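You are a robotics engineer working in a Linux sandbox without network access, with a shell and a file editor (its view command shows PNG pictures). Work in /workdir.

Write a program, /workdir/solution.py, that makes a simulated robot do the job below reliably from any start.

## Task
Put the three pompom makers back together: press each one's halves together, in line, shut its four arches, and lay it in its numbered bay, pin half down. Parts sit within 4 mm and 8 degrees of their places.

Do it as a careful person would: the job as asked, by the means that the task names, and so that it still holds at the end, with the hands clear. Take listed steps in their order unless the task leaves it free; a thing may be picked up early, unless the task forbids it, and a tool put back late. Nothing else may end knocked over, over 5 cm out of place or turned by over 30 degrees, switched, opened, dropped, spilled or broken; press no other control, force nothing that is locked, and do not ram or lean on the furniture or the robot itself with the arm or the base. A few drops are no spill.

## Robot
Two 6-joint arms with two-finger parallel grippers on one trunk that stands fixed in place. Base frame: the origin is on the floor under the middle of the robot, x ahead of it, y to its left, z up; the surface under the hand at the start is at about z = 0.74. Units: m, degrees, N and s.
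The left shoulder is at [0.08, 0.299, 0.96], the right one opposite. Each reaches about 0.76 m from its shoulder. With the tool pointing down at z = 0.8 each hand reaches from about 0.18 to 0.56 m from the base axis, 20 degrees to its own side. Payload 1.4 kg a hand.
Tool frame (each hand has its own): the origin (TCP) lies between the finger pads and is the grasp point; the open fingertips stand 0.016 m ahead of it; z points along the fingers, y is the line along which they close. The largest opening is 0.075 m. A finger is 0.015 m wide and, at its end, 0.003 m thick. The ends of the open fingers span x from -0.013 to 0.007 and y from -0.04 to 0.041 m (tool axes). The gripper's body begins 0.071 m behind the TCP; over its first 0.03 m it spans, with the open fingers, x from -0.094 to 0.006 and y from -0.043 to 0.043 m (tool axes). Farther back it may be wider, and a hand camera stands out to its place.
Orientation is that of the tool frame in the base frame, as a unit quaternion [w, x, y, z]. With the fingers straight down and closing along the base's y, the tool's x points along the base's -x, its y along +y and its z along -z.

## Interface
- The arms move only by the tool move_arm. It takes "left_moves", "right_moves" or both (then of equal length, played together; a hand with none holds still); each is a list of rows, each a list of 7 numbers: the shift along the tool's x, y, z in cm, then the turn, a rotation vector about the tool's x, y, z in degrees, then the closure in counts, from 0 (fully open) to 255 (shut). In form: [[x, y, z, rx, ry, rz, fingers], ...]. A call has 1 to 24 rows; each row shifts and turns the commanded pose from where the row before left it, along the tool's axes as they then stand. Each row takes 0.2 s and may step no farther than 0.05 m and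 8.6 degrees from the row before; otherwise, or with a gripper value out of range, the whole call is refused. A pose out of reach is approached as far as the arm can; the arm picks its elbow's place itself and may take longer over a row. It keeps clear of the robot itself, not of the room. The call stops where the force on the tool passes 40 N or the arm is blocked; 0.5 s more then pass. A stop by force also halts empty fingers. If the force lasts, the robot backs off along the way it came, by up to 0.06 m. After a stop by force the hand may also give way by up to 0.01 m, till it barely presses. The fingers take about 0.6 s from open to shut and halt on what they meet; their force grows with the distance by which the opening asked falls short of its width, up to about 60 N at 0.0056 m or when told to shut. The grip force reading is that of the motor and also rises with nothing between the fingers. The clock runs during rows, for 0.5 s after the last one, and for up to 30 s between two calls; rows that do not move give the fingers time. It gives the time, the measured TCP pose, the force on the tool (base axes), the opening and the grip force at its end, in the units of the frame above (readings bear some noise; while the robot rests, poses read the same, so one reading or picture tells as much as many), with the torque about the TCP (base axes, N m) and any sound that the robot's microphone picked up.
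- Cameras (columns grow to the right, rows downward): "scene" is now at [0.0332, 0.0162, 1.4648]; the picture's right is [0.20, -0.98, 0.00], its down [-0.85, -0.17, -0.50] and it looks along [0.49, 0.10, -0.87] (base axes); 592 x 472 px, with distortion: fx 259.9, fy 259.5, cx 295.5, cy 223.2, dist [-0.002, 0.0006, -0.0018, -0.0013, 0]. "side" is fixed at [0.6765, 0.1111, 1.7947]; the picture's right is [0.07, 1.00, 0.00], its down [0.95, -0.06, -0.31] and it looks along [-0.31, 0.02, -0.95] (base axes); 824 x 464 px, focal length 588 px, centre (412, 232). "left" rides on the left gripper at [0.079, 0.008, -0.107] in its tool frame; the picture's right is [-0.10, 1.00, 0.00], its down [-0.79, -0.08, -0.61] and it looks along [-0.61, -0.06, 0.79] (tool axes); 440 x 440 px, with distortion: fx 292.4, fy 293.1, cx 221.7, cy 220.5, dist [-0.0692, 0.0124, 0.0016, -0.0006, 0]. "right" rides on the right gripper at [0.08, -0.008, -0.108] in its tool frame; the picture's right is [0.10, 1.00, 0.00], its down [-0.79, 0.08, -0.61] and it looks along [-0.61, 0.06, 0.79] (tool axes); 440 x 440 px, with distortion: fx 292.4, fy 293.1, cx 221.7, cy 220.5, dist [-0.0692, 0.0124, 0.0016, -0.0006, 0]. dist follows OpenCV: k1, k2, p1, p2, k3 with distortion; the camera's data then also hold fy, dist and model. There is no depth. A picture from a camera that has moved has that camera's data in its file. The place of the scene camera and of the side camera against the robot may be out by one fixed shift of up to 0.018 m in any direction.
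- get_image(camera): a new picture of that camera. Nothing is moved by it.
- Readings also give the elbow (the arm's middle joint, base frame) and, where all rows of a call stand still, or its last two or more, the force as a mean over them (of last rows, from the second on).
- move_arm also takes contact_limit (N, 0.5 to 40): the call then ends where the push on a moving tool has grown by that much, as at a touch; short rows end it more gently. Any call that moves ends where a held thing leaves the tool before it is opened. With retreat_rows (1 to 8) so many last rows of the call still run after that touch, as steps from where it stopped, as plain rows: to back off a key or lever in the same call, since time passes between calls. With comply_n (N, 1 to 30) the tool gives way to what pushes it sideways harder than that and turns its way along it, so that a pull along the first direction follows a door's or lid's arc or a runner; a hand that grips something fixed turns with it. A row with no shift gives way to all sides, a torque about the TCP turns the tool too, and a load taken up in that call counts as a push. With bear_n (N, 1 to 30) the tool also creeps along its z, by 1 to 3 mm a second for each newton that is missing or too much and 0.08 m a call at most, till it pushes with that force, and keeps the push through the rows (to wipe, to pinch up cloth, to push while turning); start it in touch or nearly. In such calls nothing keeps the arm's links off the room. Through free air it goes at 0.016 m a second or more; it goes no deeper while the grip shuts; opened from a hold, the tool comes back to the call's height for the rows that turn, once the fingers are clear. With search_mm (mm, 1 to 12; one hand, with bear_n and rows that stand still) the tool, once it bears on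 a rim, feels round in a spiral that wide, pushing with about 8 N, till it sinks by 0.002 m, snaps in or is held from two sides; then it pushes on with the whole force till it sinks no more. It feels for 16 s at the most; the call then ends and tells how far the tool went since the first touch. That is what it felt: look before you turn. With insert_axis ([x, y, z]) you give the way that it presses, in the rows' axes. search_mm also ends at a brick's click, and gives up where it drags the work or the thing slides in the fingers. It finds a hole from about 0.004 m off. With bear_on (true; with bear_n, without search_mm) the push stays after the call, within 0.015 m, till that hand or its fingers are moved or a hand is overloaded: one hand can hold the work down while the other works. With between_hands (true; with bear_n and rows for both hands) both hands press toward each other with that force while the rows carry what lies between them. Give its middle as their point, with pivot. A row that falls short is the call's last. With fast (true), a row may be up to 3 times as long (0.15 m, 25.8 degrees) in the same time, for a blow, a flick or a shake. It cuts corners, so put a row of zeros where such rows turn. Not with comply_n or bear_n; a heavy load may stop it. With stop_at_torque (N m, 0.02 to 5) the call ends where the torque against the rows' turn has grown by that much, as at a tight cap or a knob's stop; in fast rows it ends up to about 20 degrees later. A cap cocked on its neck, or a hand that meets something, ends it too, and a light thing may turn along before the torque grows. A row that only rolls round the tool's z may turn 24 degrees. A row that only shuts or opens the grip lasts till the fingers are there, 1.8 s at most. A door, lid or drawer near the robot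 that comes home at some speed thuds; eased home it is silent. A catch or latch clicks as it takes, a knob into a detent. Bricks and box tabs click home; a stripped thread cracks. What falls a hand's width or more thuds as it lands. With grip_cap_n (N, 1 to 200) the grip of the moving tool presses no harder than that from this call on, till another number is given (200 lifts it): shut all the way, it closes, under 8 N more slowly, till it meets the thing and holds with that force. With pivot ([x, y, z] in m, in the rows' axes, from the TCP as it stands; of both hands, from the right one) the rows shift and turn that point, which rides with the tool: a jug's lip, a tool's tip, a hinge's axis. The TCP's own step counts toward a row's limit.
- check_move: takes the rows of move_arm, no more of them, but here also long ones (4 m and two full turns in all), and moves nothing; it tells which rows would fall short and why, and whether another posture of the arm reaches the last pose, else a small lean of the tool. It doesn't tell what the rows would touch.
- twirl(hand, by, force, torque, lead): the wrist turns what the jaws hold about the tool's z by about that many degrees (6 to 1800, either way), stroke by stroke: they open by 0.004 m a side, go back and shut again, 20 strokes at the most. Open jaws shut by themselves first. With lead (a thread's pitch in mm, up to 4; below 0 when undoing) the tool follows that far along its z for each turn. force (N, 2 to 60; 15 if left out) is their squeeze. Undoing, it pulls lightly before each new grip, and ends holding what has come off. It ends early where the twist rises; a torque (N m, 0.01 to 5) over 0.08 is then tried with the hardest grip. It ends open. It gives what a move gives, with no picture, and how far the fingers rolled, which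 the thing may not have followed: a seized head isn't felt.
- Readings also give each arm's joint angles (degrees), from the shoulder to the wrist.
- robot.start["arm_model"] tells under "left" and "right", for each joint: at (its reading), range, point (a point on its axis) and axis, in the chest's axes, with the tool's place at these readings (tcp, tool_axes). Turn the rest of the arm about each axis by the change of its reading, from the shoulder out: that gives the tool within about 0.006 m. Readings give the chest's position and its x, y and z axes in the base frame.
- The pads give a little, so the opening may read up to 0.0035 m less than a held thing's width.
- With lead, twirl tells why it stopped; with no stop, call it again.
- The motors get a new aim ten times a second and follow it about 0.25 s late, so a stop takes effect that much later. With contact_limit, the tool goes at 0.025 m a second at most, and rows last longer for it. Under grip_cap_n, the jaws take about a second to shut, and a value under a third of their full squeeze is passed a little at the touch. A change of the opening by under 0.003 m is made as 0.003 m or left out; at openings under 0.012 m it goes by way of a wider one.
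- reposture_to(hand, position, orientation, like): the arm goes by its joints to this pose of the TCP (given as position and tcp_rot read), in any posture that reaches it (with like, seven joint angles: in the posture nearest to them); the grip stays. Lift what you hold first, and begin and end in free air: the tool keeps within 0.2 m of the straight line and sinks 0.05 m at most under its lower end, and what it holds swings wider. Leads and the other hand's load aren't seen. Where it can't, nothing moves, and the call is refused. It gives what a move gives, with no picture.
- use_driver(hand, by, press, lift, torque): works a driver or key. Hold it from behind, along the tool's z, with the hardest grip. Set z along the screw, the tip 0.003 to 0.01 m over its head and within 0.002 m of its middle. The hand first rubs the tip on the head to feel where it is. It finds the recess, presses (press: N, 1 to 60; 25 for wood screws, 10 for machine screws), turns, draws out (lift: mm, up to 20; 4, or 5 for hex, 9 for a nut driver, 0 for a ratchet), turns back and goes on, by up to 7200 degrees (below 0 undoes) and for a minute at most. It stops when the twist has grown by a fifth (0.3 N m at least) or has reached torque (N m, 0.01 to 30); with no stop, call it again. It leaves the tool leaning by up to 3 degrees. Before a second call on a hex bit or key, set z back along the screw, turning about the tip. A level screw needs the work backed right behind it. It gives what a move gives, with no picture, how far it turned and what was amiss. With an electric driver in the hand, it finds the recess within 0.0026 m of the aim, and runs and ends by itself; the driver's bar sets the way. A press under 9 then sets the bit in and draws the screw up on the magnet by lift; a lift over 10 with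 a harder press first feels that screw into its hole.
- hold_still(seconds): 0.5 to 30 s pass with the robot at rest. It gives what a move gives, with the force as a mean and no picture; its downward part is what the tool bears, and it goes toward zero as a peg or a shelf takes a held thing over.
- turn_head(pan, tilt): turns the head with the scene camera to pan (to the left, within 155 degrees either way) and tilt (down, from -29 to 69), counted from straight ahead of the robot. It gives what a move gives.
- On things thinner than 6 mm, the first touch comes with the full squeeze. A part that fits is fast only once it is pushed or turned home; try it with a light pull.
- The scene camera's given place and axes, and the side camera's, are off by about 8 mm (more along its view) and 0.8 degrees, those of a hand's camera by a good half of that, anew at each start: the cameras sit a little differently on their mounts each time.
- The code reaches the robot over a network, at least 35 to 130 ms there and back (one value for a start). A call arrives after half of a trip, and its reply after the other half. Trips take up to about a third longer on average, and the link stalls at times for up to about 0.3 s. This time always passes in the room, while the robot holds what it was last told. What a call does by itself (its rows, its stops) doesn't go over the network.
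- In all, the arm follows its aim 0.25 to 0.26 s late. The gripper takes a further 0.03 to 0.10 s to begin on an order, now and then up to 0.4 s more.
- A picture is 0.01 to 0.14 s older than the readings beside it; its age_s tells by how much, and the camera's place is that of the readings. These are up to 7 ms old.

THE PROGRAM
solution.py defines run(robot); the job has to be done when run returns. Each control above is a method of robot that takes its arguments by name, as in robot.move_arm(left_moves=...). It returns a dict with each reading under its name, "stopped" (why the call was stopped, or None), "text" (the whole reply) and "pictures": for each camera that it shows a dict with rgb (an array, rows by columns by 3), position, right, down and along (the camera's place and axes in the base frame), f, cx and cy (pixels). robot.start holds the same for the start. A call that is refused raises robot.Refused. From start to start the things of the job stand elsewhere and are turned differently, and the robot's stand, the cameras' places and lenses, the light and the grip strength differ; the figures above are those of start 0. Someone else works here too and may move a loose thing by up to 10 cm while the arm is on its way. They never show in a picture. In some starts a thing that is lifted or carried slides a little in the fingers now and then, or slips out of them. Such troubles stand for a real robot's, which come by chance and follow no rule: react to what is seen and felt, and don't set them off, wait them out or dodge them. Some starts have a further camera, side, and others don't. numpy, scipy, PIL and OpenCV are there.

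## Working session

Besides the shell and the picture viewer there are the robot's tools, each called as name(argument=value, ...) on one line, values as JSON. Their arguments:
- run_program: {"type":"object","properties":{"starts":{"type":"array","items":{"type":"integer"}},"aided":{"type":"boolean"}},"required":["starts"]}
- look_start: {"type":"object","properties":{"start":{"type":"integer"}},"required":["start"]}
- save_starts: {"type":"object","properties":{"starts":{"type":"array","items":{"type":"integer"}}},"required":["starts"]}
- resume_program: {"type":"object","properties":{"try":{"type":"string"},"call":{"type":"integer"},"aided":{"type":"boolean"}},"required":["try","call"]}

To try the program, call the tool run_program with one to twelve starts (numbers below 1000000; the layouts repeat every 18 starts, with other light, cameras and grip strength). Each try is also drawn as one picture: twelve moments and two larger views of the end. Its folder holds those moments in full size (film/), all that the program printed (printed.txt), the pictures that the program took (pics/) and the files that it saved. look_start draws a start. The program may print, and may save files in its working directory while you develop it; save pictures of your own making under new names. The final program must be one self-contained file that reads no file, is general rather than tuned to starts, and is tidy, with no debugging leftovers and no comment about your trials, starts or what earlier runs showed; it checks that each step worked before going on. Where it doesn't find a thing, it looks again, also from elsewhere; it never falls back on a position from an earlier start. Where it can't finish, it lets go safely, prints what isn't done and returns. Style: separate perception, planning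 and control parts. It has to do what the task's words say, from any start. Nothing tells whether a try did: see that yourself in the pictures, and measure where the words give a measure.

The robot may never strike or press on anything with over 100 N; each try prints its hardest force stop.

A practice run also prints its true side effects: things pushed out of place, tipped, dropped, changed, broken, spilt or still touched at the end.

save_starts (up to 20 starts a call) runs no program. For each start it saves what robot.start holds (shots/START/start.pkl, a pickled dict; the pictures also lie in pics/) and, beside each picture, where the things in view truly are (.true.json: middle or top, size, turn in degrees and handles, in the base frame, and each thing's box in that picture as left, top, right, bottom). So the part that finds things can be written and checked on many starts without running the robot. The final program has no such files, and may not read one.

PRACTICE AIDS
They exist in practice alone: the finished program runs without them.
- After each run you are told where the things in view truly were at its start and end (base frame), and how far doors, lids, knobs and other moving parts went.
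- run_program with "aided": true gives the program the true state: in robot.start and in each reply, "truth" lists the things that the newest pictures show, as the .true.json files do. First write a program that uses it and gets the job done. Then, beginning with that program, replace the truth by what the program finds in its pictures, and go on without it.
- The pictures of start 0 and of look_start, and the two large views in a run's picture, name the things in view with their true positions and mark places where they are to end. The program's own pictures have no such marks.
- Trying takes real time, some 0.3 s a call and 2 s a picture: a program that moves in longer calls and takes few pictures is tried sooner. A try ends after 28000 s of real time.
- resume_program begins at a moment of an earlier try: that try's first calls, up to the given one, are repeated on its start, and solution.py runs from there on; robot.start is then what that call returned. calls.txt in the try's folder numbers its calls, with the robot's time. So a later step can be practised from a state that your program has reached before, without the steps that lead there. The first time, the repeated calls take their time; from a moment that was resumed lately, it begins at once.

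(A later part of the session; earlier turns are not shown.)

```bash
    one_end = at_height(np.r_[arches.reshape(-1, 2), fingers.reshape(-1, 2)] + (reach, 0), 0)
    return np.r_[one_end, -one_end]


def thinned(points, spacing):
    return points[np.unique(np.rint(points / spacing), axis=0, return_index=True)[1]]


def footprint(body):
    return thinned(body.at(np.eye(4)).faces().reshape(-1, 3) * (1, 1, 0), 7 * MM)


def wireframe(corners, spacing):
    shares = np.linspace(0, 1, 12)[:, None, None, None]
    return thinned((corners[:, None] * shares + corners * (1 - shares)).reshape(-1, 3), spacing)


@lru_cache(None)
def hand_points(gap):
    """Points on the parts of the fingers and of the gripper that can come near the board."""
    fingers = np.concatenate([wireframe(hull, 7 * MM) for hull in finger_hulls(gap)])
    body = np.concatenate([wireframe(hull[hull[:, 2] > -0.1], 22 * MM) for hull in BODY_HULLS])
    return fingers[fingers[:, 2] > -20 * MM], body


def strain(arm, tools):
    """Cost of having the tool at each pose; infinite out of reach and at the robot's stand."""
    flat = tools.reshape(-1, 4, 4)
    seeds, cost = arm.posture(flat), np.full(len(flat), np.inf)
    wrists = np.linalg.norm(flat[:, :2, 3] - 0.2 * flat[:, :2, 2] - arm.points[0, :2], axis=1)
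    likely = np.flatnonzero((np.abs(seeds[:, 5]) < 135 * DEG) & (wrists < 0.62))
    joints, reached = arm.solve(flat[likely], seeds[likely], 1e-3, 9)
    as_read, ease = arm.tool(joints, False), arm.ease(joints)
    bulks = apply_all(as_read, BULKS[:, :3])
    spare = (np.hypot((bulks[..., 0] - STAND_FRONT).clip(0), (bulks[..., 2] - STAND_TOP).clip(0)) - BULKS[:, 3]).min(1)
    spare = np.minimum(spare, as_read[:, 0, 3] - 0.215)
    cost[likely] = np.where(reached & (spare > 0) & (ease > 3 * DEG),
                            2 * ramp(spare, 20 * MM, 0) ** 2 + 2 * ramp(ease, 12 * DEG, 3 * DEG) ** 2, np.inf)
    return cost.reshape(tools.shape[:-2])


def company(things, name):
    """The things that this one lies on or under."""
    place = things[name].pose
    return [other for other, body in things.items() if other != name and name != HOLDER and (
        (np.abs(apply(inverse(body.pose), place[:3, 3])[:2]) < HOLDER_HALF + 0.01).all() if other == HOLDER
        else distance(body.pose, place) < 0.04)]


class Ground:
    """How far each point over the board is from each thing that lies there."""

    def __init__(self, board, things):
        self.board, self.low = board, board[:2, 3] - BOARD_HALF - 0.2
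        self.shape = np.int32((BOARD_HALF + 0.2) * 2 / CELL)
        self.away, self.top = {}, {}
        for name, body in things.items():
            faces, edges = body.faces(), np.zeros(self.shape, np.uint8)
            cv2.polylines(edges, list(np.int32((faces[..., :2] - self.low)[..., ::-1] / CELL + 0.5)), True, 1)
            cv2.drawContours(edges, cv2.findContours(edges, cv2.RETR_EXTERNAL, cv2.CHAIN_APPROX_SIMPLE)[0], -1, 1, -1)
            self.away[name], self.top[name] = cv2.distanceTransform(1 - edges, cv2.DIST_L2, 5) * CELL, faces[..., 2].max()

    def cells(self, points):
        cells = np.int32((points[..., :2] - self.low) / CELL + 0.5).clip(0, self.shape - 1)
        return cells[..., 0] * self.shape[1] + cells[..., 1]

    def rooms(self, points):
        """For each thing, how near each set of points comes to it, seen from above."""
        cells = self.cells(points)
        return {name: away.ravel()[cells].min(-1) for name, away in self.away.items()}

    def crowding(self, tools, gap, without):
        """Cost of how near a hand at each pose comes to things, to the board and to the card behind it."""
        fingers, body = (apply_all(tools, points) for points in hand_points(gap))
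        points = np.concatenate([fingers, body], -2)
        cells, clear = self.cells(points), body[..., 2].min(-1) - BOARD_TOP - 5 * MM
        for name in set(self.away) - set(without):
            gaps = np.hypot(self.away[name].ravel()[cells], (points[..., 2] - self.top[name]).clip(0))
            clear = np.minimum(clear, gaps.min(-1))
        behind = points[..., 0] - 0.15 * (points[..., 2] - BOARD_TOP) - self.board[0, 3] - BOARD_HALF[0]
        return 6 * ramp(clear, 12 * MM, 0) ** 2 + 4 * ramp(behind.max(-1), -20 * MM, 30 * MM) ** 2


@dataclass
class Transfer:
    """A hand takes a part with this grip and carries it through these poses, the last being where it is to lie."""
    cost: float
    hand: Hand = None
    hold: Hold = None
    grip: np.ndarray = None
    path: np.ndarray = None
    final: bool = True


@dataclass
class Bench:
    """A place at which a maker can be shut, each hand's lean there, and what has to make room first."""
    cost: float
    place: np.ndarray = None
    leans: dict = None
    blockers: tuple = ()


class Planner:
    """Weighs the options for the scene as it is now; whim adds chance, so that a retry goes another way."""

    def __init__(self, hands, board, things, whim):
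        self.hands, self.board, self.things, self.whim = hands, board, things, whim
        self.ground = Ground(board, things)

    def _places(self, height, yaws, margin, spacing):
        xs, ys = (np.arange(-(half // step), half // step + 1) * step for half, step in zip(BOARD_HALF - margin, spacing))
        return np.array([level(*apply(self.board, (x, y, height)), yaw) for x, y, yaw in product(xs, ys, yaws)])

    def _edge_cost(self, places):
        inside = (BOARD_HALF - np.abs(apply(inverse(self.board), places[:, :3, 3])[:, :2])).min(1)
        return np.where(inside > 0.03, ramp(inside, 0.08, 0.04) ** 2, np.inf)

    def _carry_path(self, name, start, goal, swing):
        """Level poses just high enough to pass over everything, from above the start down to the goal."""
        path = np.array([level(*(start[:3, 3] + (goal - start)[:3, 3] * share), yaw_of(start) + swing * share)
                         for share in np.linspace(0, 1, 5)])
        rooms = self.ground.rooms(apply_all(path, footprint(self.things[name])))
        tops = [self.ground.top[other] for other, room in rooms.items() if other != name and room.min() < 0.04]
        carried = path.copy()
        carried[:, 2, 3] = max([BOARD_TOP + 16 * MM] + tops) + 14 * MM + REST[name[1]]
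        return np.r_[carried, path[-1:]]

    def transfer(self, name, start, goal, base=None):
        """The best way to carry a part in one go; base is the thing that it is put on or into."""
        hold, without = hold_for(name, self.things[name]), [name, base, *company(self.things, name)]
        grips, costs = hold.grips(3.0 if base and base != HOLDER else 0.7)
        costs = costs + self.ground.crowding(start @ grips, hold.opening, without)
        swing = wrap(yaw_of(goal) - yaw_of(start), np.pi)
        paths = [self._carry_path(name, start, goal, turned) for turned in (swing, swing - np.copysign(np.pi, swing))]
        best = Transfer(np.inf)
        for hand in self.hands:
            taking = costs + strain(hand.arm, np.array([start @ grips, start @ grips @ FAR_LOOK])).max(0)
            for path, turning in zip(paths, (abs(swing), np.pi - abs(swing))):
                able = np.flatnonzero(taking < best.cost)
                total = taking[able] + 0.15 * turning + self.whim(len(able)) + strain(hand.arm, path[-1] @ grips[able])
                able, total = able[total < best.cost], total[total < best.cost]
                total += self.ground.crowding(path[-1] @ grips[able], hold.opening, without)
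                total += strain(hand.arm, path[:-1, None] @ grips[able]).max(0) / 2
                if total.min(initial=np.inf) < best.cost:
                    best = Transfer(total.min(), hand, hold, grips[able[total.argmin()]], path)
        return best

    def free_spots(self, name, count, keep_free=None):
        """Handy places where a part can be set down, the best first."""
        body, side = self.things[name], {"pin": 1, "socket": -1, "maker": 0}[name[1]]
        places = self._places(REST[name[1]], np.arange(6) * 30 * DEG, 0.04, (0.025, 0.03))
        points = apply_all(places, footprint(body))
        room = np.min([room for other, room in self.ground.rooms(points).items() if other != name], 0)
        if keep_free is not None:
            room = np.minimum(room, cKDTree(keep_free[:, :2]).query(points[..., :2], distance_upper_bound=0.05)[0].min(1) - 0.01)
        cost = np.linalg.norm(places[:, :2, 3] - (0.38, 0.24 * side), axis=1) / 0.1 + self._edge_cost(places)
        cost = cost + np.where(room > 8 * MM, 3 * ramp(room, 30 * MM, 8 * MM) ** 2, np.inf) + self.whim(len(places))
        return [places[index] for index in np.argsort(cost)[:count] if np.isfinite(cost[index])]

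    def route(self, name, goal, base=None):
        """The next transfer toward a goal: to the goal itself, or to a spot from which a better grip can be had."""
        start = self.things[name].pose
        best = self.transfer(name, start, goal, base)
        least = best.cost
        for spot in self.free_spots(name, 24) if least > DETOUR + 0.5 else ():
            onward = self.transfer(name, spot, goal, base).cost + DETOUR
            if onward + 0.3 < least:
                first = self.transfer(name, start, spot)
                if onward + first.cost / 2 < least:
                    best, least = replace(first, final=False), onward + first.cost / 2
        if not np.isfinite(least):
            raise Setback(f"no way was found to carry the {title(name)}")
        return best

    def aside(self, name, keep_free):
        """A spot for a part that has to make room."""
        spots = self.free_spots(name, 16, keep_free)
        if not spots:
            raise Setback(f"there is no room for the {title(name)}")
        costs = [self.transfer(name, self.things[name].pose, spot).cost + 0.05 * rank for rank, spot in enumerate(spots)]
        return spots[np.argmin(costs)]

    def _leans(self, size, places, without):
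        """Cost of shutting a maker at each place, and for each hand the lean that suits there."""
        pitches = np.array([0, -12, 15, 28]) * DEG
        total, chosen = 0, {}
        for hand in self.hands:
            leans = np.array([tool_down(75 * DEG, pitch, -35 * DEG * hand.sign) @ FROM_TIPS for pitch in pitches])
            low = [sweep_point(size, hand.side, angle) for angle in np.linspace(SWEEP_START, SWEEP_END, 5)]
            stations = np.array([*(point @ leans for point in low), raised(low[0], 0.04) @ leans, HUB_TOP @ leans @ HUB_LOOK])
            tools = places[:, None, None] @ stations
            cost = strain(hand.arm, tools).max(1) + self.ground.crowding(tools[:, :5], 0.0, without).max(1) + (pitches / (25 * DEG)) ** 2
            total, chosen[hand.side] = total + cost.min(1), leans[cost.argmin(1)]
        return total, chosen

    def _joining_cost(self, size, places):
        grips, costs = hold_for((size, "socket"), None).grips(3.0)
        grips, costs = grips[costs < 1.5], costs[costs < 1.5]
        return np.min([(strain(hand.arm, places[:, None] @ grips) + costs).min(1) for hand in self.hands], 0)

    def bench(self, size):
        """The best place to join and shut the maker of this size."""
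        joined = (size, "maker") in self.things
        lower = (size, "maker" if joined else "pin")
        places = self._places(HALF_HEIGHT, np.array([-40, -55, -70, -85]) * DEG, 0.04, (0.0125, 0.025))
        places = np.r_[[levelled(self.things[lower].facing(BENCH_YAW).pose)], places[np.abs(places[:, 1, 3]) < 0.25]]
        rooms = self.ground.rooms(apply_all(places, sweep_zone(size)))
        del rooms[lower]
        if not joined:
            rooms[size, "socket"] = self.ground.rooms(apply_all(places, footprint(self.things[lower])))[size, "socket"]
        fixed = [name for name in rooms if name == HOLDER or HOLDER in company(self.things, name)]
        cost = self._edge_cost(places) + self.whim(len(places)) + DETOUR * (np.arange(len(places)) > 0)
        for name, room in rooms.items():
            cost = cost + np.where(room > 8 * MM, ramp(room, 20 * MM, 8 * MM) ** 2, np.inf if name in fixed else DETOUR)
        blockers = [tuple(name for name, room in rooms.items() if room[index] <= 8 * MM) for index in range(len(places))]
        best = Bench(np.inf)
        for group in sorted(set(blockers), key=len):
            own = np.flatnonzero([others == group for others in blockers] & (cost < best.cost))
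            if len(own):
                total, leans = self._leans(size, places[own], [lower, (size, "socket"), *group])
                total = total + cost[own]
                if not joined:
                    total[total < best.cost] += self._joining_cost(size, places[own][total < best.cost])
                index = total.argmin()
                if total[index] < best.cost:
                    best = Bench(total[index], places[own[index]], {side: lean[index] for side, lean in leans.items()}, group)
        return best

    def leans_at(self, size, place):
        """Each hand's lean for shutting a maker where it lies."""
        cost, leans = self._leans(size, place[None], [(size, "maker")])
        if not np.isfinite(cost[0]):
            raise Setback(f"the {title((size, 'maker'))} is out of one hand's reach")
        return {side: lean[0] for side, lean in leans.items()}


def survey_pose(hand, board, outward, whim):
    """A tool pose from which the camera overlooks the board's depth, this far to the hand's side of its middle."""
    poses, costs = [], []
    sideways, heading = 0.1 * (whim(1) - whim(1))[0], 0.4 * (whim(1) - whim(1))[0]
    for pitch, height in product(np.arange(-10, 26, 5) * DEG, (0.34, 0.32, 0.3, 0.27, 0.24)):
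        axes = tool_down(heading, pitch)
        camera = board[:3, 3] + (-BOARD_HALF[0] - 0.045 - height * np.tan(pitch), hand.sign * outward + sideways, height)
        poses.append(pose(camera) @ axes @ pose(-hand.arm.mount()[:3, 3]))
        costs.append(((pitch - 5 * DEG) / (15 * DEG)) ** 2 + (0.34 - height) / 0.04)
    return poses[np.argmin(costs + strain(hand.arm, np.array(poses)))]
E
python - <<'E'
def sub(path, *pairs):
    s=open(path).read()
    for a,b in pairs:
        assert a in s,(path,a)
        s=s.replace(a,b)
    open(path,'w').write(s)
sub('/workdir/src/0_head.py',("from dataclasses import dataclass\n","from dataclasses import dataclass, replace\n"),("from scipy.spatial.transform","from scipy.spatial import cKDTree\nfrom scipy.spatial.transform"))
sub('/workdir/src/1_shapes.py',('''def bay_pose(holder, size):''','''def title(name):
    return "holder" if name == HOLDER else f"{name[0]} mm {name[1]}" + " half" * (name[1] != "maker")


def bay_pose(holder, size):'''))
E
python dev/build.py; cat > dev/dry.py <<'E'
"""Kinematic dry run of the planner on true or random layouts."""
import sys; sys.path.insert(0,'/workdir/dev')
from dv import *
from tr import truth
class Rb: pass
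def layout(s,rng):
    T=truth(s); board=level(*T['board'],BOARD_TOP,0)
    things={HOLDER:Body(holder_mesh(),level(*T['holder'][:2],BOARD_TOP,T['holder'][2]))}
    for k,v in T.items():
        if isinstance(k,tuple): things[k]=Body(part_mesh(*k),level(v[0],v[1],BOARD_TOP+REST[k[1]],v[2]),[WIDE_OPEN]*2)
    if s>=18:
        for k in list(things):
            for _ in range(50):
                b=things[k]; r=0.1 if k!=HOLDER else 0.05*(rng.random()<0.4)
                c=b.at(shift(*rng.uniform(-r,r,2)*0.7)@b.pose@turn(z=rng.uniform(-1,1)*(1.0 if k!=HOLDER else r*3)))
                g=Ground(board,{n:t for n,t in things.items() if n!=k})
                if min(g.rooms(apply(c.pose,footprint(c))).values())>0.008 and on_board(board,c.pose[:3,3],0.01 if k!=HOLDER else 0.07): things[k]=c; break
    return board,things
def dry(s):
    rng=np.random.default_rng(s); rb=Rb(); rb.start=pickle.load(open(f'/workdir/shots/{s%36}/start.pkl','rb'))
    hands=[Hand(rb,x) for x in SIDES]; board,things=layout(s,rng); out=[]; t0=time.time()
    P=lambda: Planner(hands,board,things,lambda n: np.zeros(n))
    def bring(name,goal,base=None):
        for _ in range(3):
            t=P().route(name,goal,base); pitch=np.degrees(np.arccos(-t.grip[2,2]))*np.sign(-t.grip[2,0])
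            out.append(f"{name[1][0]}{t.hand.side[0].upper()}{pitch:.0f}:{t.cost:.1f}"+('' if t.final else '>')); things[name]=things[name].at(t.path[-1])
            if t.final: return
        raise Setback('loop')
    try:
        for h in hands:
            for o in (0.11,0.33):
                if not np.isfinite(strain(h.arm,survey_pose(h,board,o,lambda n: np.zeros(n))[None])[0]): out.append('SURVEY!')
        todo=list(SIZES)
        while todo:
            p=P(); B={z:p.bench(z) for z in todo}; size=min(todo,key=lambda z:B[z].cost); b=B[size]; todo.remove(size)
            if not np.isfinite(b.cost): raise Setback('no bench')
            out.append(f"| {size}@({b.place[0,3]:.2f},{b.place[1,3]:.2f},{yaw_of(b.place)/DEG:.0f}){b.cost:.1f}")
            for n in b.blockers: out.append(f'[{n[0]}'); bring(n,P().aside(n,apply(b.place,sweep_zone(size)))); out[-1]+=']'
            if distance(things[size,'pin'].pose,b.place)>0.002: bring((size,'pin'),b.place)
            bring((size,'socket'),b.place,(size,'pin')); del things[size,'pin'],things[size,'socket']
            things[size,'maker']=Body(part_mesh(size,'maker'),b.place,[0]*4); P().leans_at(size,b.place)
            bring((size,'maker'),bay_pose(things[HOLDER].pose,size),HOLDER)
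    except Setback as e: out.append(f'FAIL {e}')
    print(s,f'{time.time()-t0:.0f}s',' '.join(out),flush=True)
if __name__=='__main__':
    for s in range(*map(int,sys.argv[1:])): dry(s)
E
export OMP_NUM_THREADS=1; python dev/dry.py 0 18 2 > tmp/a.txt 2>&1 & python dev/dry.py 1 18 2 > tmp/b.txt 2>&1; wait; sort -n tmp/a.txt tmp/b.txt
```

```text
0 6s | 38@(0.39,0.20,-70)2.0 pL0:0.2 sL35:4.1 mL10:0.3 | 48@(0.36,0.15,-70)1.5 pL0:0.2 sL0:0.0 mL-10:0.6 | 58@(0.36,-0.15,-85)1.5 pL20:0.5 sR0:0.1 mR28:1.0
1 7s | 38@(0.35,-0.03,-70)1.5 pL0:0.2 sR0:0.1 mL28:0.8 | 48@(0.35,-0.18,-85)1.5 pL28:0.9 sR0:0.2 mR20:0.7 | 58@(0.36,0.02,-85)1.5 pL0:0.2 sR0:0.2 mR20:0.7
2 10s | 38@(0.35,0.12,-70)3.0 [58 pL0:0.1] pL0:0.2 sR0:0.1 mL20:0.5 | 48@(0.35,0.12,-85)1.5 pL0:0.2 sL0:0.1 mR20:0.8 | 58@(0.36,0.22,-85)1.5 pL0:0.1 sR0:0.2> sL28:2.7 mR35:1.9
3 10s | 38@(0.44,0.08,-97)0.2 sR20:1.5 mL35:1.2 | 48@(0.44,0.07,-85)1.5 pL28:0.7 sR0:0.7 mL45:2.5 | 58@(0.44,-0.08,-70)1.5 pL-10:0.3 sR0:0.1 mR45:1.9
4 5s | 38@(0.39,-0.18,-70)2.0 pR20:0.4 sR0:0.2 mR28:0.8 | 58@(0.36,0.20,-85)1.6 pL0:0.1 sR28:2.8 mR28:1.0 | 48@(0.35,0.17,-85)1.5 pL0:0.1 sL0:0.1 mR28:1.3
5 10s | 38@(0.34,0.17,-85)1.6 pL0:0.1 sR-10:1.6 mL10:0.3 | 58@(0.36,0.24,-85)1.8 pL0:0.2 sR0:0.1> sL28:3.1 mL28:0.8 | 48@(0.35,0.22,-85)1.5 pL0:0.2 sL28:2.8 mL20:0.8
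6 8s | 38@(0.35,-0.08,-70)1.5 pL0:0.1 sR0:0.0 mL28:0.8 | 48@(0.35,-0.08,-85)1.5 pL0:0.0 sR0:0.2 mR20:0.7 | 58@(0.36,0.02,-85)1.5 pL0:0.0 sR0:0.3 mR20:0.7
7 9s | 38@(0.35,-0.11,-70)1.5 pL0:0.1 sR0:0.1 mL28:0.8 | 48@(0.35,-0.11,-85)1.5 pL0:0.0 sR0:0.2 mR20:0.7 | 58@(0.36,0.02,-85)1.5 pL0:0.1 sR0:0.2 mR20:0.7
8 10s | 58@(0.44,0.05,-85)1.5 pL10:0.4 sR20:1.7 mR28:1.0 | 38@(0.44,-0.01,-85)1.5 pL20:0.5 sR20:1.5 mR40:1.5 | 48@(0.44,0.02,-70)1.5 pL20:0.5 sR0:0.0 mR35:2.7
9 6s | 38@(0.35,-0.21,-70)1.5 pR10:0.3 sR0:0.2 mL28:0.8 | 48@(0.35,-0.18,-85)1.5 pL28:0.9 sR0:0.0 mR28:1.0 | 58@(0.36,0.07,-85)1.5 pL0:0.1 sR0:0.2 mR20:0.8
10 5s | 38@(0.35,0.17,-70)1.5 pL0:0.2 sR20:1.9 mL20:0.5 | 48@(0.36,-0.15,-85)1.6 pL20:0.6 sR0:0.1 mR28:1.0 | 58@(0.36,0.07,-85)1.5 pL0:0.1 sR0:0.3 mR20:0.8
11 8s | 38@(0.39,-0.03,-55)1.5 pL0:0.1 sR0:0.3 mR28:0.8 | 48@(0.39,-0.08,-55)1.5 pL0:0.2 sR0:0.0 mR28:1.0 | 58@(0.39,-0.18,-70)1.5 pL28:0.8 sR0:0.0 mR20:0.7
12 11s | 38@(0.44,-0.13,-70)1.5 pL28:0.7 sR0:0.2 mL35:1.2 | 48@(0.44,-0.13,-70)1.5 pL28:0.9 sR0:0.2 mR45:2.8 | 58@(0.44,-0.13,-70)1.5 pL28:0.7 sR20:1.7 mR40:1.6
13 6s | 38@(0.39,0.10,-70)1.5 pL0:0.1 sR0:0.2 mL35:1.2 | 48@(0.39,-0.18,-70)1.5 pL28:0.7 sR0:0.0 mR28:1.0 | 58@(0.39,-0.18,-70)1.5 pL28:0.8 sR0:0.1 mR20:0.9
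14 9s | 38@(0.44,-0.03,-70)1.5 pL0:0.2 sR0:0.0 mL35:1.2 | 48@(0.44,-0.03,-85)1.5 pL20:0.5 sR20:1.6 mL45:3.5 | 58@(0.44,-0.10,-70)1.5 pL20:0.7 sR20:1.5 mR40:1.6
15 8s | 38@(0.48,0.02,-85)1.1 sR20:1.7 mL40:1.5 | 48@(0.44,-0.08,-70)1.5 pL-10:0.3 sR0:0.2 mR45:2.0 | 58@(0.44,-0.13,-70)1.5 pL28:0.8 sR10:0.5 mR35:1.4
16 6s | 38@(0.35,0.10,-85)1.6 pL0:0.2 sR0:0.3 mL10:0.4 | 58@(0.36,0.17,-85)1.5 pL0:0.2 sR20:2.2 mL28:0.8 | 48@(0.35,0.12,-85)1.5 pL0:0.2 sL0:0.1 mL20:0.8
17 8s | 48@(0.41,-0.18,-70)2.0 pL35:1.1 sR0:0.0 mR35:1.2 | 38@(0.44,-0.13,-70)1.5 pR0:0.1 sR0:0.2 mR40:2.4 | 58@(0.44,-0.13,-70)1.5 pL28:0.8 sR0:0.3 mR35:1.3
```

```bash
cd /workdir && wc -l src/*.py && cat src/0_head.py src/1_shapes.py
```

```text
  121 src/0_head.py
  212 src/1_shapes.py
  251 src/2_fit.py
  229 src/3_find.py
  179 src/4_calib.py
  171 src/5_control.py
  311 src/6_plan.py
 1474 total
"""Reassembles three pompom makers and lays each in its numbered bay.

Parts of this file: geometry, shapes, perception, calibration, control, planning, job.
Lengths are in metres and angles in radians, unless a name or a comment says otherwise.
Poses are 4 x 4 matrices in the base frame.
"""
from dataclasses import dataclass, replace
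from functools import lru_cache
from itertools import product

import cv2
import numpy as np
from scipy import sparse
from scipy.spatial import cKDTree
from scipy.spatial.transform import Rotation

MM = 1e-3
DEG = np.pi / 180
SIZES = (38, 48, 58)
BOARD_TOP = 0.749
TIP = 0.016                     # fingertips ahead of the TCP
MAX_GAP = 0.075


class Setback(Exception):
    """A step did not work; the job looks again and tries anew."""


# =============================================================================================
# Geometry
# =============================================================================================

def rotation(vector):
    return cv2.Rodrigues(np.asarray(vector, float))[0]


def rotation_vector(matrix):
    return Rotation.from_matrix(matrix[..., :3, :3]).as_rotvec()


def pose(position=(0, 0, 0), axes=np.eye(3)):
    result = np.eye(4)
    result[:3, :3], result[:3, 3] = axes, position
    return result


def shift(x=0.0, y=0.0, z=0.0):
    return pose((x, y, z))


def turn(x=0.0, y=0.0, z=0.0):
    return pose(axes=rotation((x, y, z)))


def level(x, y, z, yaw):
    return shift(x, y, z) @ turn(z=yaw)


def inverse(a):
    return pose(-a[:3, :3].T @ a[:3, 3], a[:3, :3].T)


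def apply(a, points):
    return np.asarray(points, float) @ a[:3, :3].T + a[:3, 3]


def apply_all(poses, points):
    return points @ poses[..., :3, :3].swapaxes(-1, -2) + poses[..., None, :3, 3]


def raised(a, height):
    return shift(z=height) @ a


def difference(a, b):
    """Shift and rotation vector, in base axes, that take pose a to pose b."""
    turned = rotation_vector(b[..., :3, :3] @ a[..., :3, :3].swapaxes(-1, -2))
    return np.concatenate([b[..., :3, 3] - a[..., :3, 3], turned], -1)


def displaced(a, change):
    return pose(a[:3, 3] + change[:3], rotation(change[3:6]) @ a[:3, :3])


def distance(a, b):
    return np.linalg.norm(a[:3, 3] - b[:3, 3])


def yaw_of(a):
    return np.arctan2(a[1, 0], a[0, 0])


def heading_of(tools):
    """The direction in which a tool's camera looks, seen from above."""
    return np.arctan2(-tools[..., 1, 0], -tools[..., 0, 0])


def tilt_of(a):
    return np.arccos(np.clip(a[2, 2], -1, 1))


def levelled(a):
    return level(*a[:3, 3], yaw_of(a))


def wrap(angle, period=2 * np.pi):
    return (angle + period / 2) % period - period / 2


def polar(radius, angle):
    return np.stack([radius * np.cos(angle), radius * np.sin(angle)], -1)


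def ramp(values, start, end):
    return np.clip((values - start) / (end - start), 0, 1).astype(np.float32)


def tool_down(yaw=0.0, pitch=0.0, roll=0.0):
    """Fingers down, closing along y; pitch leans the hand back, roll leans it to the right."""
    return turn(z=yaw) @ turn(y=-pitch) @ turn(x=roll) @ turn(y=np.pi)


# =============================================================================================
# Shapes (drawn in millimetres)
# =============================================================================================

HUB, ARCH, STEEL, PRINT, WOOD, FINGER = range(6)
LABEL = {38: 6, 48: 7, 58: 8}
HOLDER = (0, "holder")          # things are named (size, kind)
HALF_HEIGHT = 16 * MM           # a half's origin lies in the plane where the halves meet
REST = {"pin": HALF_HEIGHT, "socket": 0.0, "maker": HALF_HEIGHT, "holder": 0.0}      # origin over the underside
WIDE_OPEN = 169 * DEG
BOARD_HALF, HOLDER_HALF = np.array([180, 440]) * MM, np.array([69, 107]) * MM
BAY_FLOOR, HOLDER_TOP = 7 * MM, 20.4 * MM
BAY_PLACE = {38: (9 * MM, 74 * MM), 48: (9 * MM, 10 * MM), 58: (9 * MM, -64 * MM)}


@dataclass(frozen=True)
class Mesh:
    """Triangles with a material and a link each; link k > 0 turns about hinges[k - 1]."""
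    faces: np.ndarray
    material: np.ndarray
    link: np.ndarray
    hinges: np.ndarray


def build_mesh(pieces, hinges=()):
    counts = [len(faces) for faces, _, _ in pieces]
    return Mesh(np.concatenate([p[0] for p in pieces]) * MM, np.repeat([p[1] for p in pieces], counts),
                np.repeat([p[2] for p in pieces], counts), np.reshape(hinges, (-1, 3)) * MM)


def loft(rings, endless=False):
    """Outward-facing triangles between successive closed rings."""
    rings = np.asarray(rings, float)
    k, n, _ = rings.shape
    i, j = np.meshgrid(np.arange(k if endless else k - 1), np.arange(n), indexing="ij")
    a, b, c, d = i * n + j, i * n + (j + 1) % n, (i + 1) % k * n + (j + 1) % n, (i + 1) % k * n + j
    corners = np.concatenate([np.stack([a, b, c], -1), np.stack([a, c, d], -1)])
    faces = [rings.reshape(-1, 3)[corners.reshape(-1, 3)]]
    for ring in () if endless else (rings[0], rings[-1][::-1]):
        faces.append(np.stack([np.roll(ring, -1, 0), ring, np.broadcast_to(ring.mean(0), ring.shape)], 1))
    faces = np.concatenate(faces)
    return faces if np.linalg.det(faces).sum() > 0 else faces[:, ::-1]


def at_height(outline, z):
    return np.c_[outline, np.full(len(outline), z)]


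def lathe(profile, x=0.0, sides=14):
    around = np.arange(sides) * 2 * np.pi / sides
    return loft([at_height(polar(radius, around) + (x, 0), z) for radius, z in profile])


def wall(xs, inner, outer, bottom, top):
    return loft([[(x, a, bottom), (x, b, bottom), (x, b, top), (x, a, top)]
                 for x, a, b in np.broadcast(xs, inner, outer)])


def block(low, high, cells):
    faces = []
    for k, (side, order) in product(range(3), ((high, 1), (low, -1))):
        i, j = (k + 1) % 3, (k + 2) % 3
        grid = np.full((cells[i] + 1, cells[j] + 1, 3), float(side[k]))
        grid[..., i] = np.linspace(low[i], high[i], cells[i] + 1)[:, None]
        grid[..., j] = np.linspace(low[j], high[j], cells[j] + 1)
        a, b, c, d = grid[:-1, :-1], grid[1:, :-1], grid[1:, 1:], grid[:-1, 1:]
        both = np.concatenate([np.stack([a, b, c], 2), np.stack([a, c, d], 2)])
        faces.append(both.reshape(-1, 3, 3)[:, ::order])
    return np.concatenate(faces)


def hinge_reach(size):
    """From the middle of a maker to a hinge."""
    return (size / 2 + 10) * MM


def disc_width(size):
    return 0.746 * size * MM


def hub_faces(size):
    """One end of the bar and one side of the pierced disc."""
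    h = hinge_reach(size) / MM
    width = np.r_[np.linspace(0.133 * size, 5.25, 9), 4.7, 3.15, 0.8]
    faces = [wall(np.r_[np.linspace(0, h, 9), h + 2.4, h + 4.2, h + 5.25], -width, width, 0, 3)]
    for first, middle, last in ((10, 50, 70), (70, 90, 110), (110, 130, 170)):
        around = np.linspace(first, last, 13) * DEG
        rim = polar(size * (0.373 - 0.0175 * (1 - np.abs(np.cos(6 * around))) ** 1.5), around)
        rim = np.r_[rim, rim[-1:] * 0.75, rim[-1:] * 0.5, [[0, 0]], rim[:1] * 0.5, rim[:1] * 0.75]
        centre = polar(0.258 * size, middle * DEG)
        hole = centre + 0.056 * size * (rim - centre) / np.linalg.norm(rim - centre, axis=1)[:, None]
        rings = [at_height(rim, 0.4), at_height(rim, 2.55), at_height(hole, 2.55), at_height(hole, 0.4)]
        faces.append(loft(rings, endless=True))
    return np.concatenate(faces)


def arch_faces(size):
    """A shut arch: the trough, the arm to the hinge at +x, the barrel and the catch."""
    h, outer, inner = hinge_reach(size) / MM, size / 2 + 0.58, 0.198 * size
    across = polar(1, np.linspace(0, np.pi, 11)).round(9)
    across = np.sign(across) * np.abs(across) ** 0.35
    profile = np.r_[across * ((outer - inner) / 2, 7.55), across[::-1] * ((outer - inner) / 2 - 2.1, 6.55)]
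    profile += (outer + inner) / 2, 8.3
    trough = loft([np.c_[polar(profile[:, 0], a) + (0, 0.52), profile[:, 1]] for a in np.linspace(0, np.pi, 17)])
    catch_x = np.r_[np.linspace(inner, h - 6.3, 5), h + np.array([-3.5, 0.5, 4.8, 9.9])]
    catch_y = np.r_[[0.62] * 5, 4.9, 5.5, 4.65, 6.8]
    catch = wall(catch_x, catch_y, catch_y + np.r_[[2.3] * 5, [1.7] * 4], 3.8, 15.35)
    arm = wall(np.linspace(-h, -inner, 6), 0.62, 2.92, 3.8, 15.35)
    return np.concatenate([trough, catch, arm, lathe([(4.95, 3.8), (4.95, 15.35)], -h)]) * (-1, -1, 1)


def half_pieces(size, socket, first_link=1):
    h = hinge_reach(size) / MM
    pieces = [(lathe([(6.4, 2.9), (5, 5.5), (3.65, 16)]), HUB, 0), (lathe([(3.5, -0.05), (3.5, 0.1)], sides=8), PRINT, 0)]
    if not socket:
        pieces.append((lathe([(1.35, 16), (1.35, 24.3), (0.7, 25.3)], sides=8), STEEL, 0))
    for link, sign in enumerate((1, -1), first_link):
        pieces += [(hub_faces(size) * (sign, sign, 1), HUB, 0), (arch_faces(size) * (sign, sign, 1), ARCH, link),
                   (lathe([(2, -0.2), (2, 16.05)], sign * h, 10), STEEL, 0)]
    if socket:
        return [(((0, 0, 16) + faces * (1, 1, -1))[:, ::-1], material, link) for faces, material, link in pieces]
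    return [(faces - (0, 0, 16), material, link) for faces, material, link in pieces]


@lru_cache(None)
def part_mesh(size, kind):
    """A "pin" half, a "socket" half or a whole "maker". An arch's angle is 0 when shut."""
    h = hinge_reach(size) / MM
    hinges = [(h, 0, 0), (-h, 0, 0)]
    if kind == "maker":
        return build_mesh(half_pieces(size, False) + half_pieces(size, True, 3), hinges * 2)
    return build_mesh(half_pieces(size, kind == "socket"), hinges)


@lru_cache(None)
def holder_mesh():
    top, floor, pieces, edge = HOLDER_TOP / MM, BAY_FLOOR / MM, [], 107
    for size in SIZES:
        x, y = np.divide(BAY_PLACE[size], MM)
        near, far, right, left = x - size / 2 - 23.1, x + size / 2 + 23.1, y - size / 2 - 2.3, y + size / 2 + 2.3
        pieces += [(block((-69, left, 0), (69, edge, top), (8, 1, 2)), WOOD, 0),
                   (block((-69, right, 0), (near, left, top), (2, 3, 2)), WOOD, 0),
                   (block((far, right, 0), (69, left, top), (1, 3, 2)), WOOD, 0),
                   (block((near, right, 0), (far, left, floor), (8, 5, 1)), HUB, 0),
                   (block((-65.6, y - 18.1, top), (-47.2, y + 18.1, top + 0.1), (4, 6, 1)), LABEL[size], 0)]
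        edge = right
    return build_mesh(pieces + [(block((-69, -107, 0), (69, edge, top), (8, 1, 2)), WOOD, 0)])


def title(name):
    return "holder" if name == HOLDER else f"{name[0]} mm {name[1]}" + " half" * (name[1] != "maker")


def bay_pose(holder, size):
    """Where a maker lies in its bay."""
    return levelled(holder) @ shift(*BAY_PLACE[size], BAY_FLOOR + HALF_HEIGHT)


def finger_mesh(gap):
    """The two wedge-shaped fingers in the tool frame."""
    z = np.r_[16, 15, 13, 10, np.linspace(5, -50, 12)]
    rounding = np.r_[4.45, 2.2, 0.7, [0] * 13]
    front = np.interp(z, (-50, 16), (10.6, 8.2)) - rounding
    back = np.interp(z, (-50, 16), (-51.6, -5.25)) + rounding
    thick = np.interp(z, (-50, -20, 0, 13, 16), (19, 7.4, 3.35, 2.05, 0.4))
    one = loft([[(a, 0, h), ((2 * a + b) / 3, 0, h), ((a + 2 * b) / 3, 0, h), (b, 0, h), (b, t, h), (a, t, h), (a, t / 2, h)]
                for a, b, t, h in zip(front, back, thick, z)]) + (0, gap / MM / 2, 0)
    return build_mesh([(one, FINGER, 0), ((one * (1, -1, 1))[:, ::-1], FINGER, 0)])


def box_corners(xs, ys, zs):
    return np.array(list(product(xs, ys, zs)), float) * MM


class Body:
    """A mesh at a pose, with the angles of its arches."""

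    def __init__(self, mesh, place, angles=()):
        self.mesh, self.pose, self.angles = mesh, place.copy(), np.array(angles, float)

    def at(self, place):
        return Body(self.mesh, place, self.angles)

    def facing(self, yaw):
        """The same part, described so that its x axis points to the side of this direction."""
        if abs(wrap(yaw_of(self.pose) - yaw)) <= np.pi / 2:
            return self
        return Body(self.mesh, self.pose @ turn(z=np.pi), self.angles.reshape(-1, 2)[:, ::-1].ravel())

    def faces(self):
        faces = self.mesh.faces.copy()
        for link, (angle, hinge) in enumerate(zip(self.angles, self.mesh.hinges), 1):
            own = self.mesh.link == link
            faces[own] = (faces[own] - hinge) @ rotation((0, 0, angle)).T + hinge
        return apply(self.pose, faces)

    def motion(self, points, links):
        """How points on these links move with shift, rotation and arch angles."""
        rates = np.zeros((len(points), 6 + len(self.angles), 3))
        rates[:, :3] = np.eye(3)
        rates[:, 3:6] = np.cross(np.eye(3), (points - self.pose[:3, 3])[:, None])
        for link, hinge in enumerate(apply(self.pose, self.mesh.hinges), 1):
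            rates[links == link, 5 + link] = np.cross(self.pose[:3, 2], points[links == link] - hinge)
        return rates

    def change_from(self, other):
        return np.r_[difference(other.pose, self.pose), self.angles - other.angles]

    def changed(self, change):
        return Body(self.mesh, displaced(self.pose, change), self.angles + change[6:])
```

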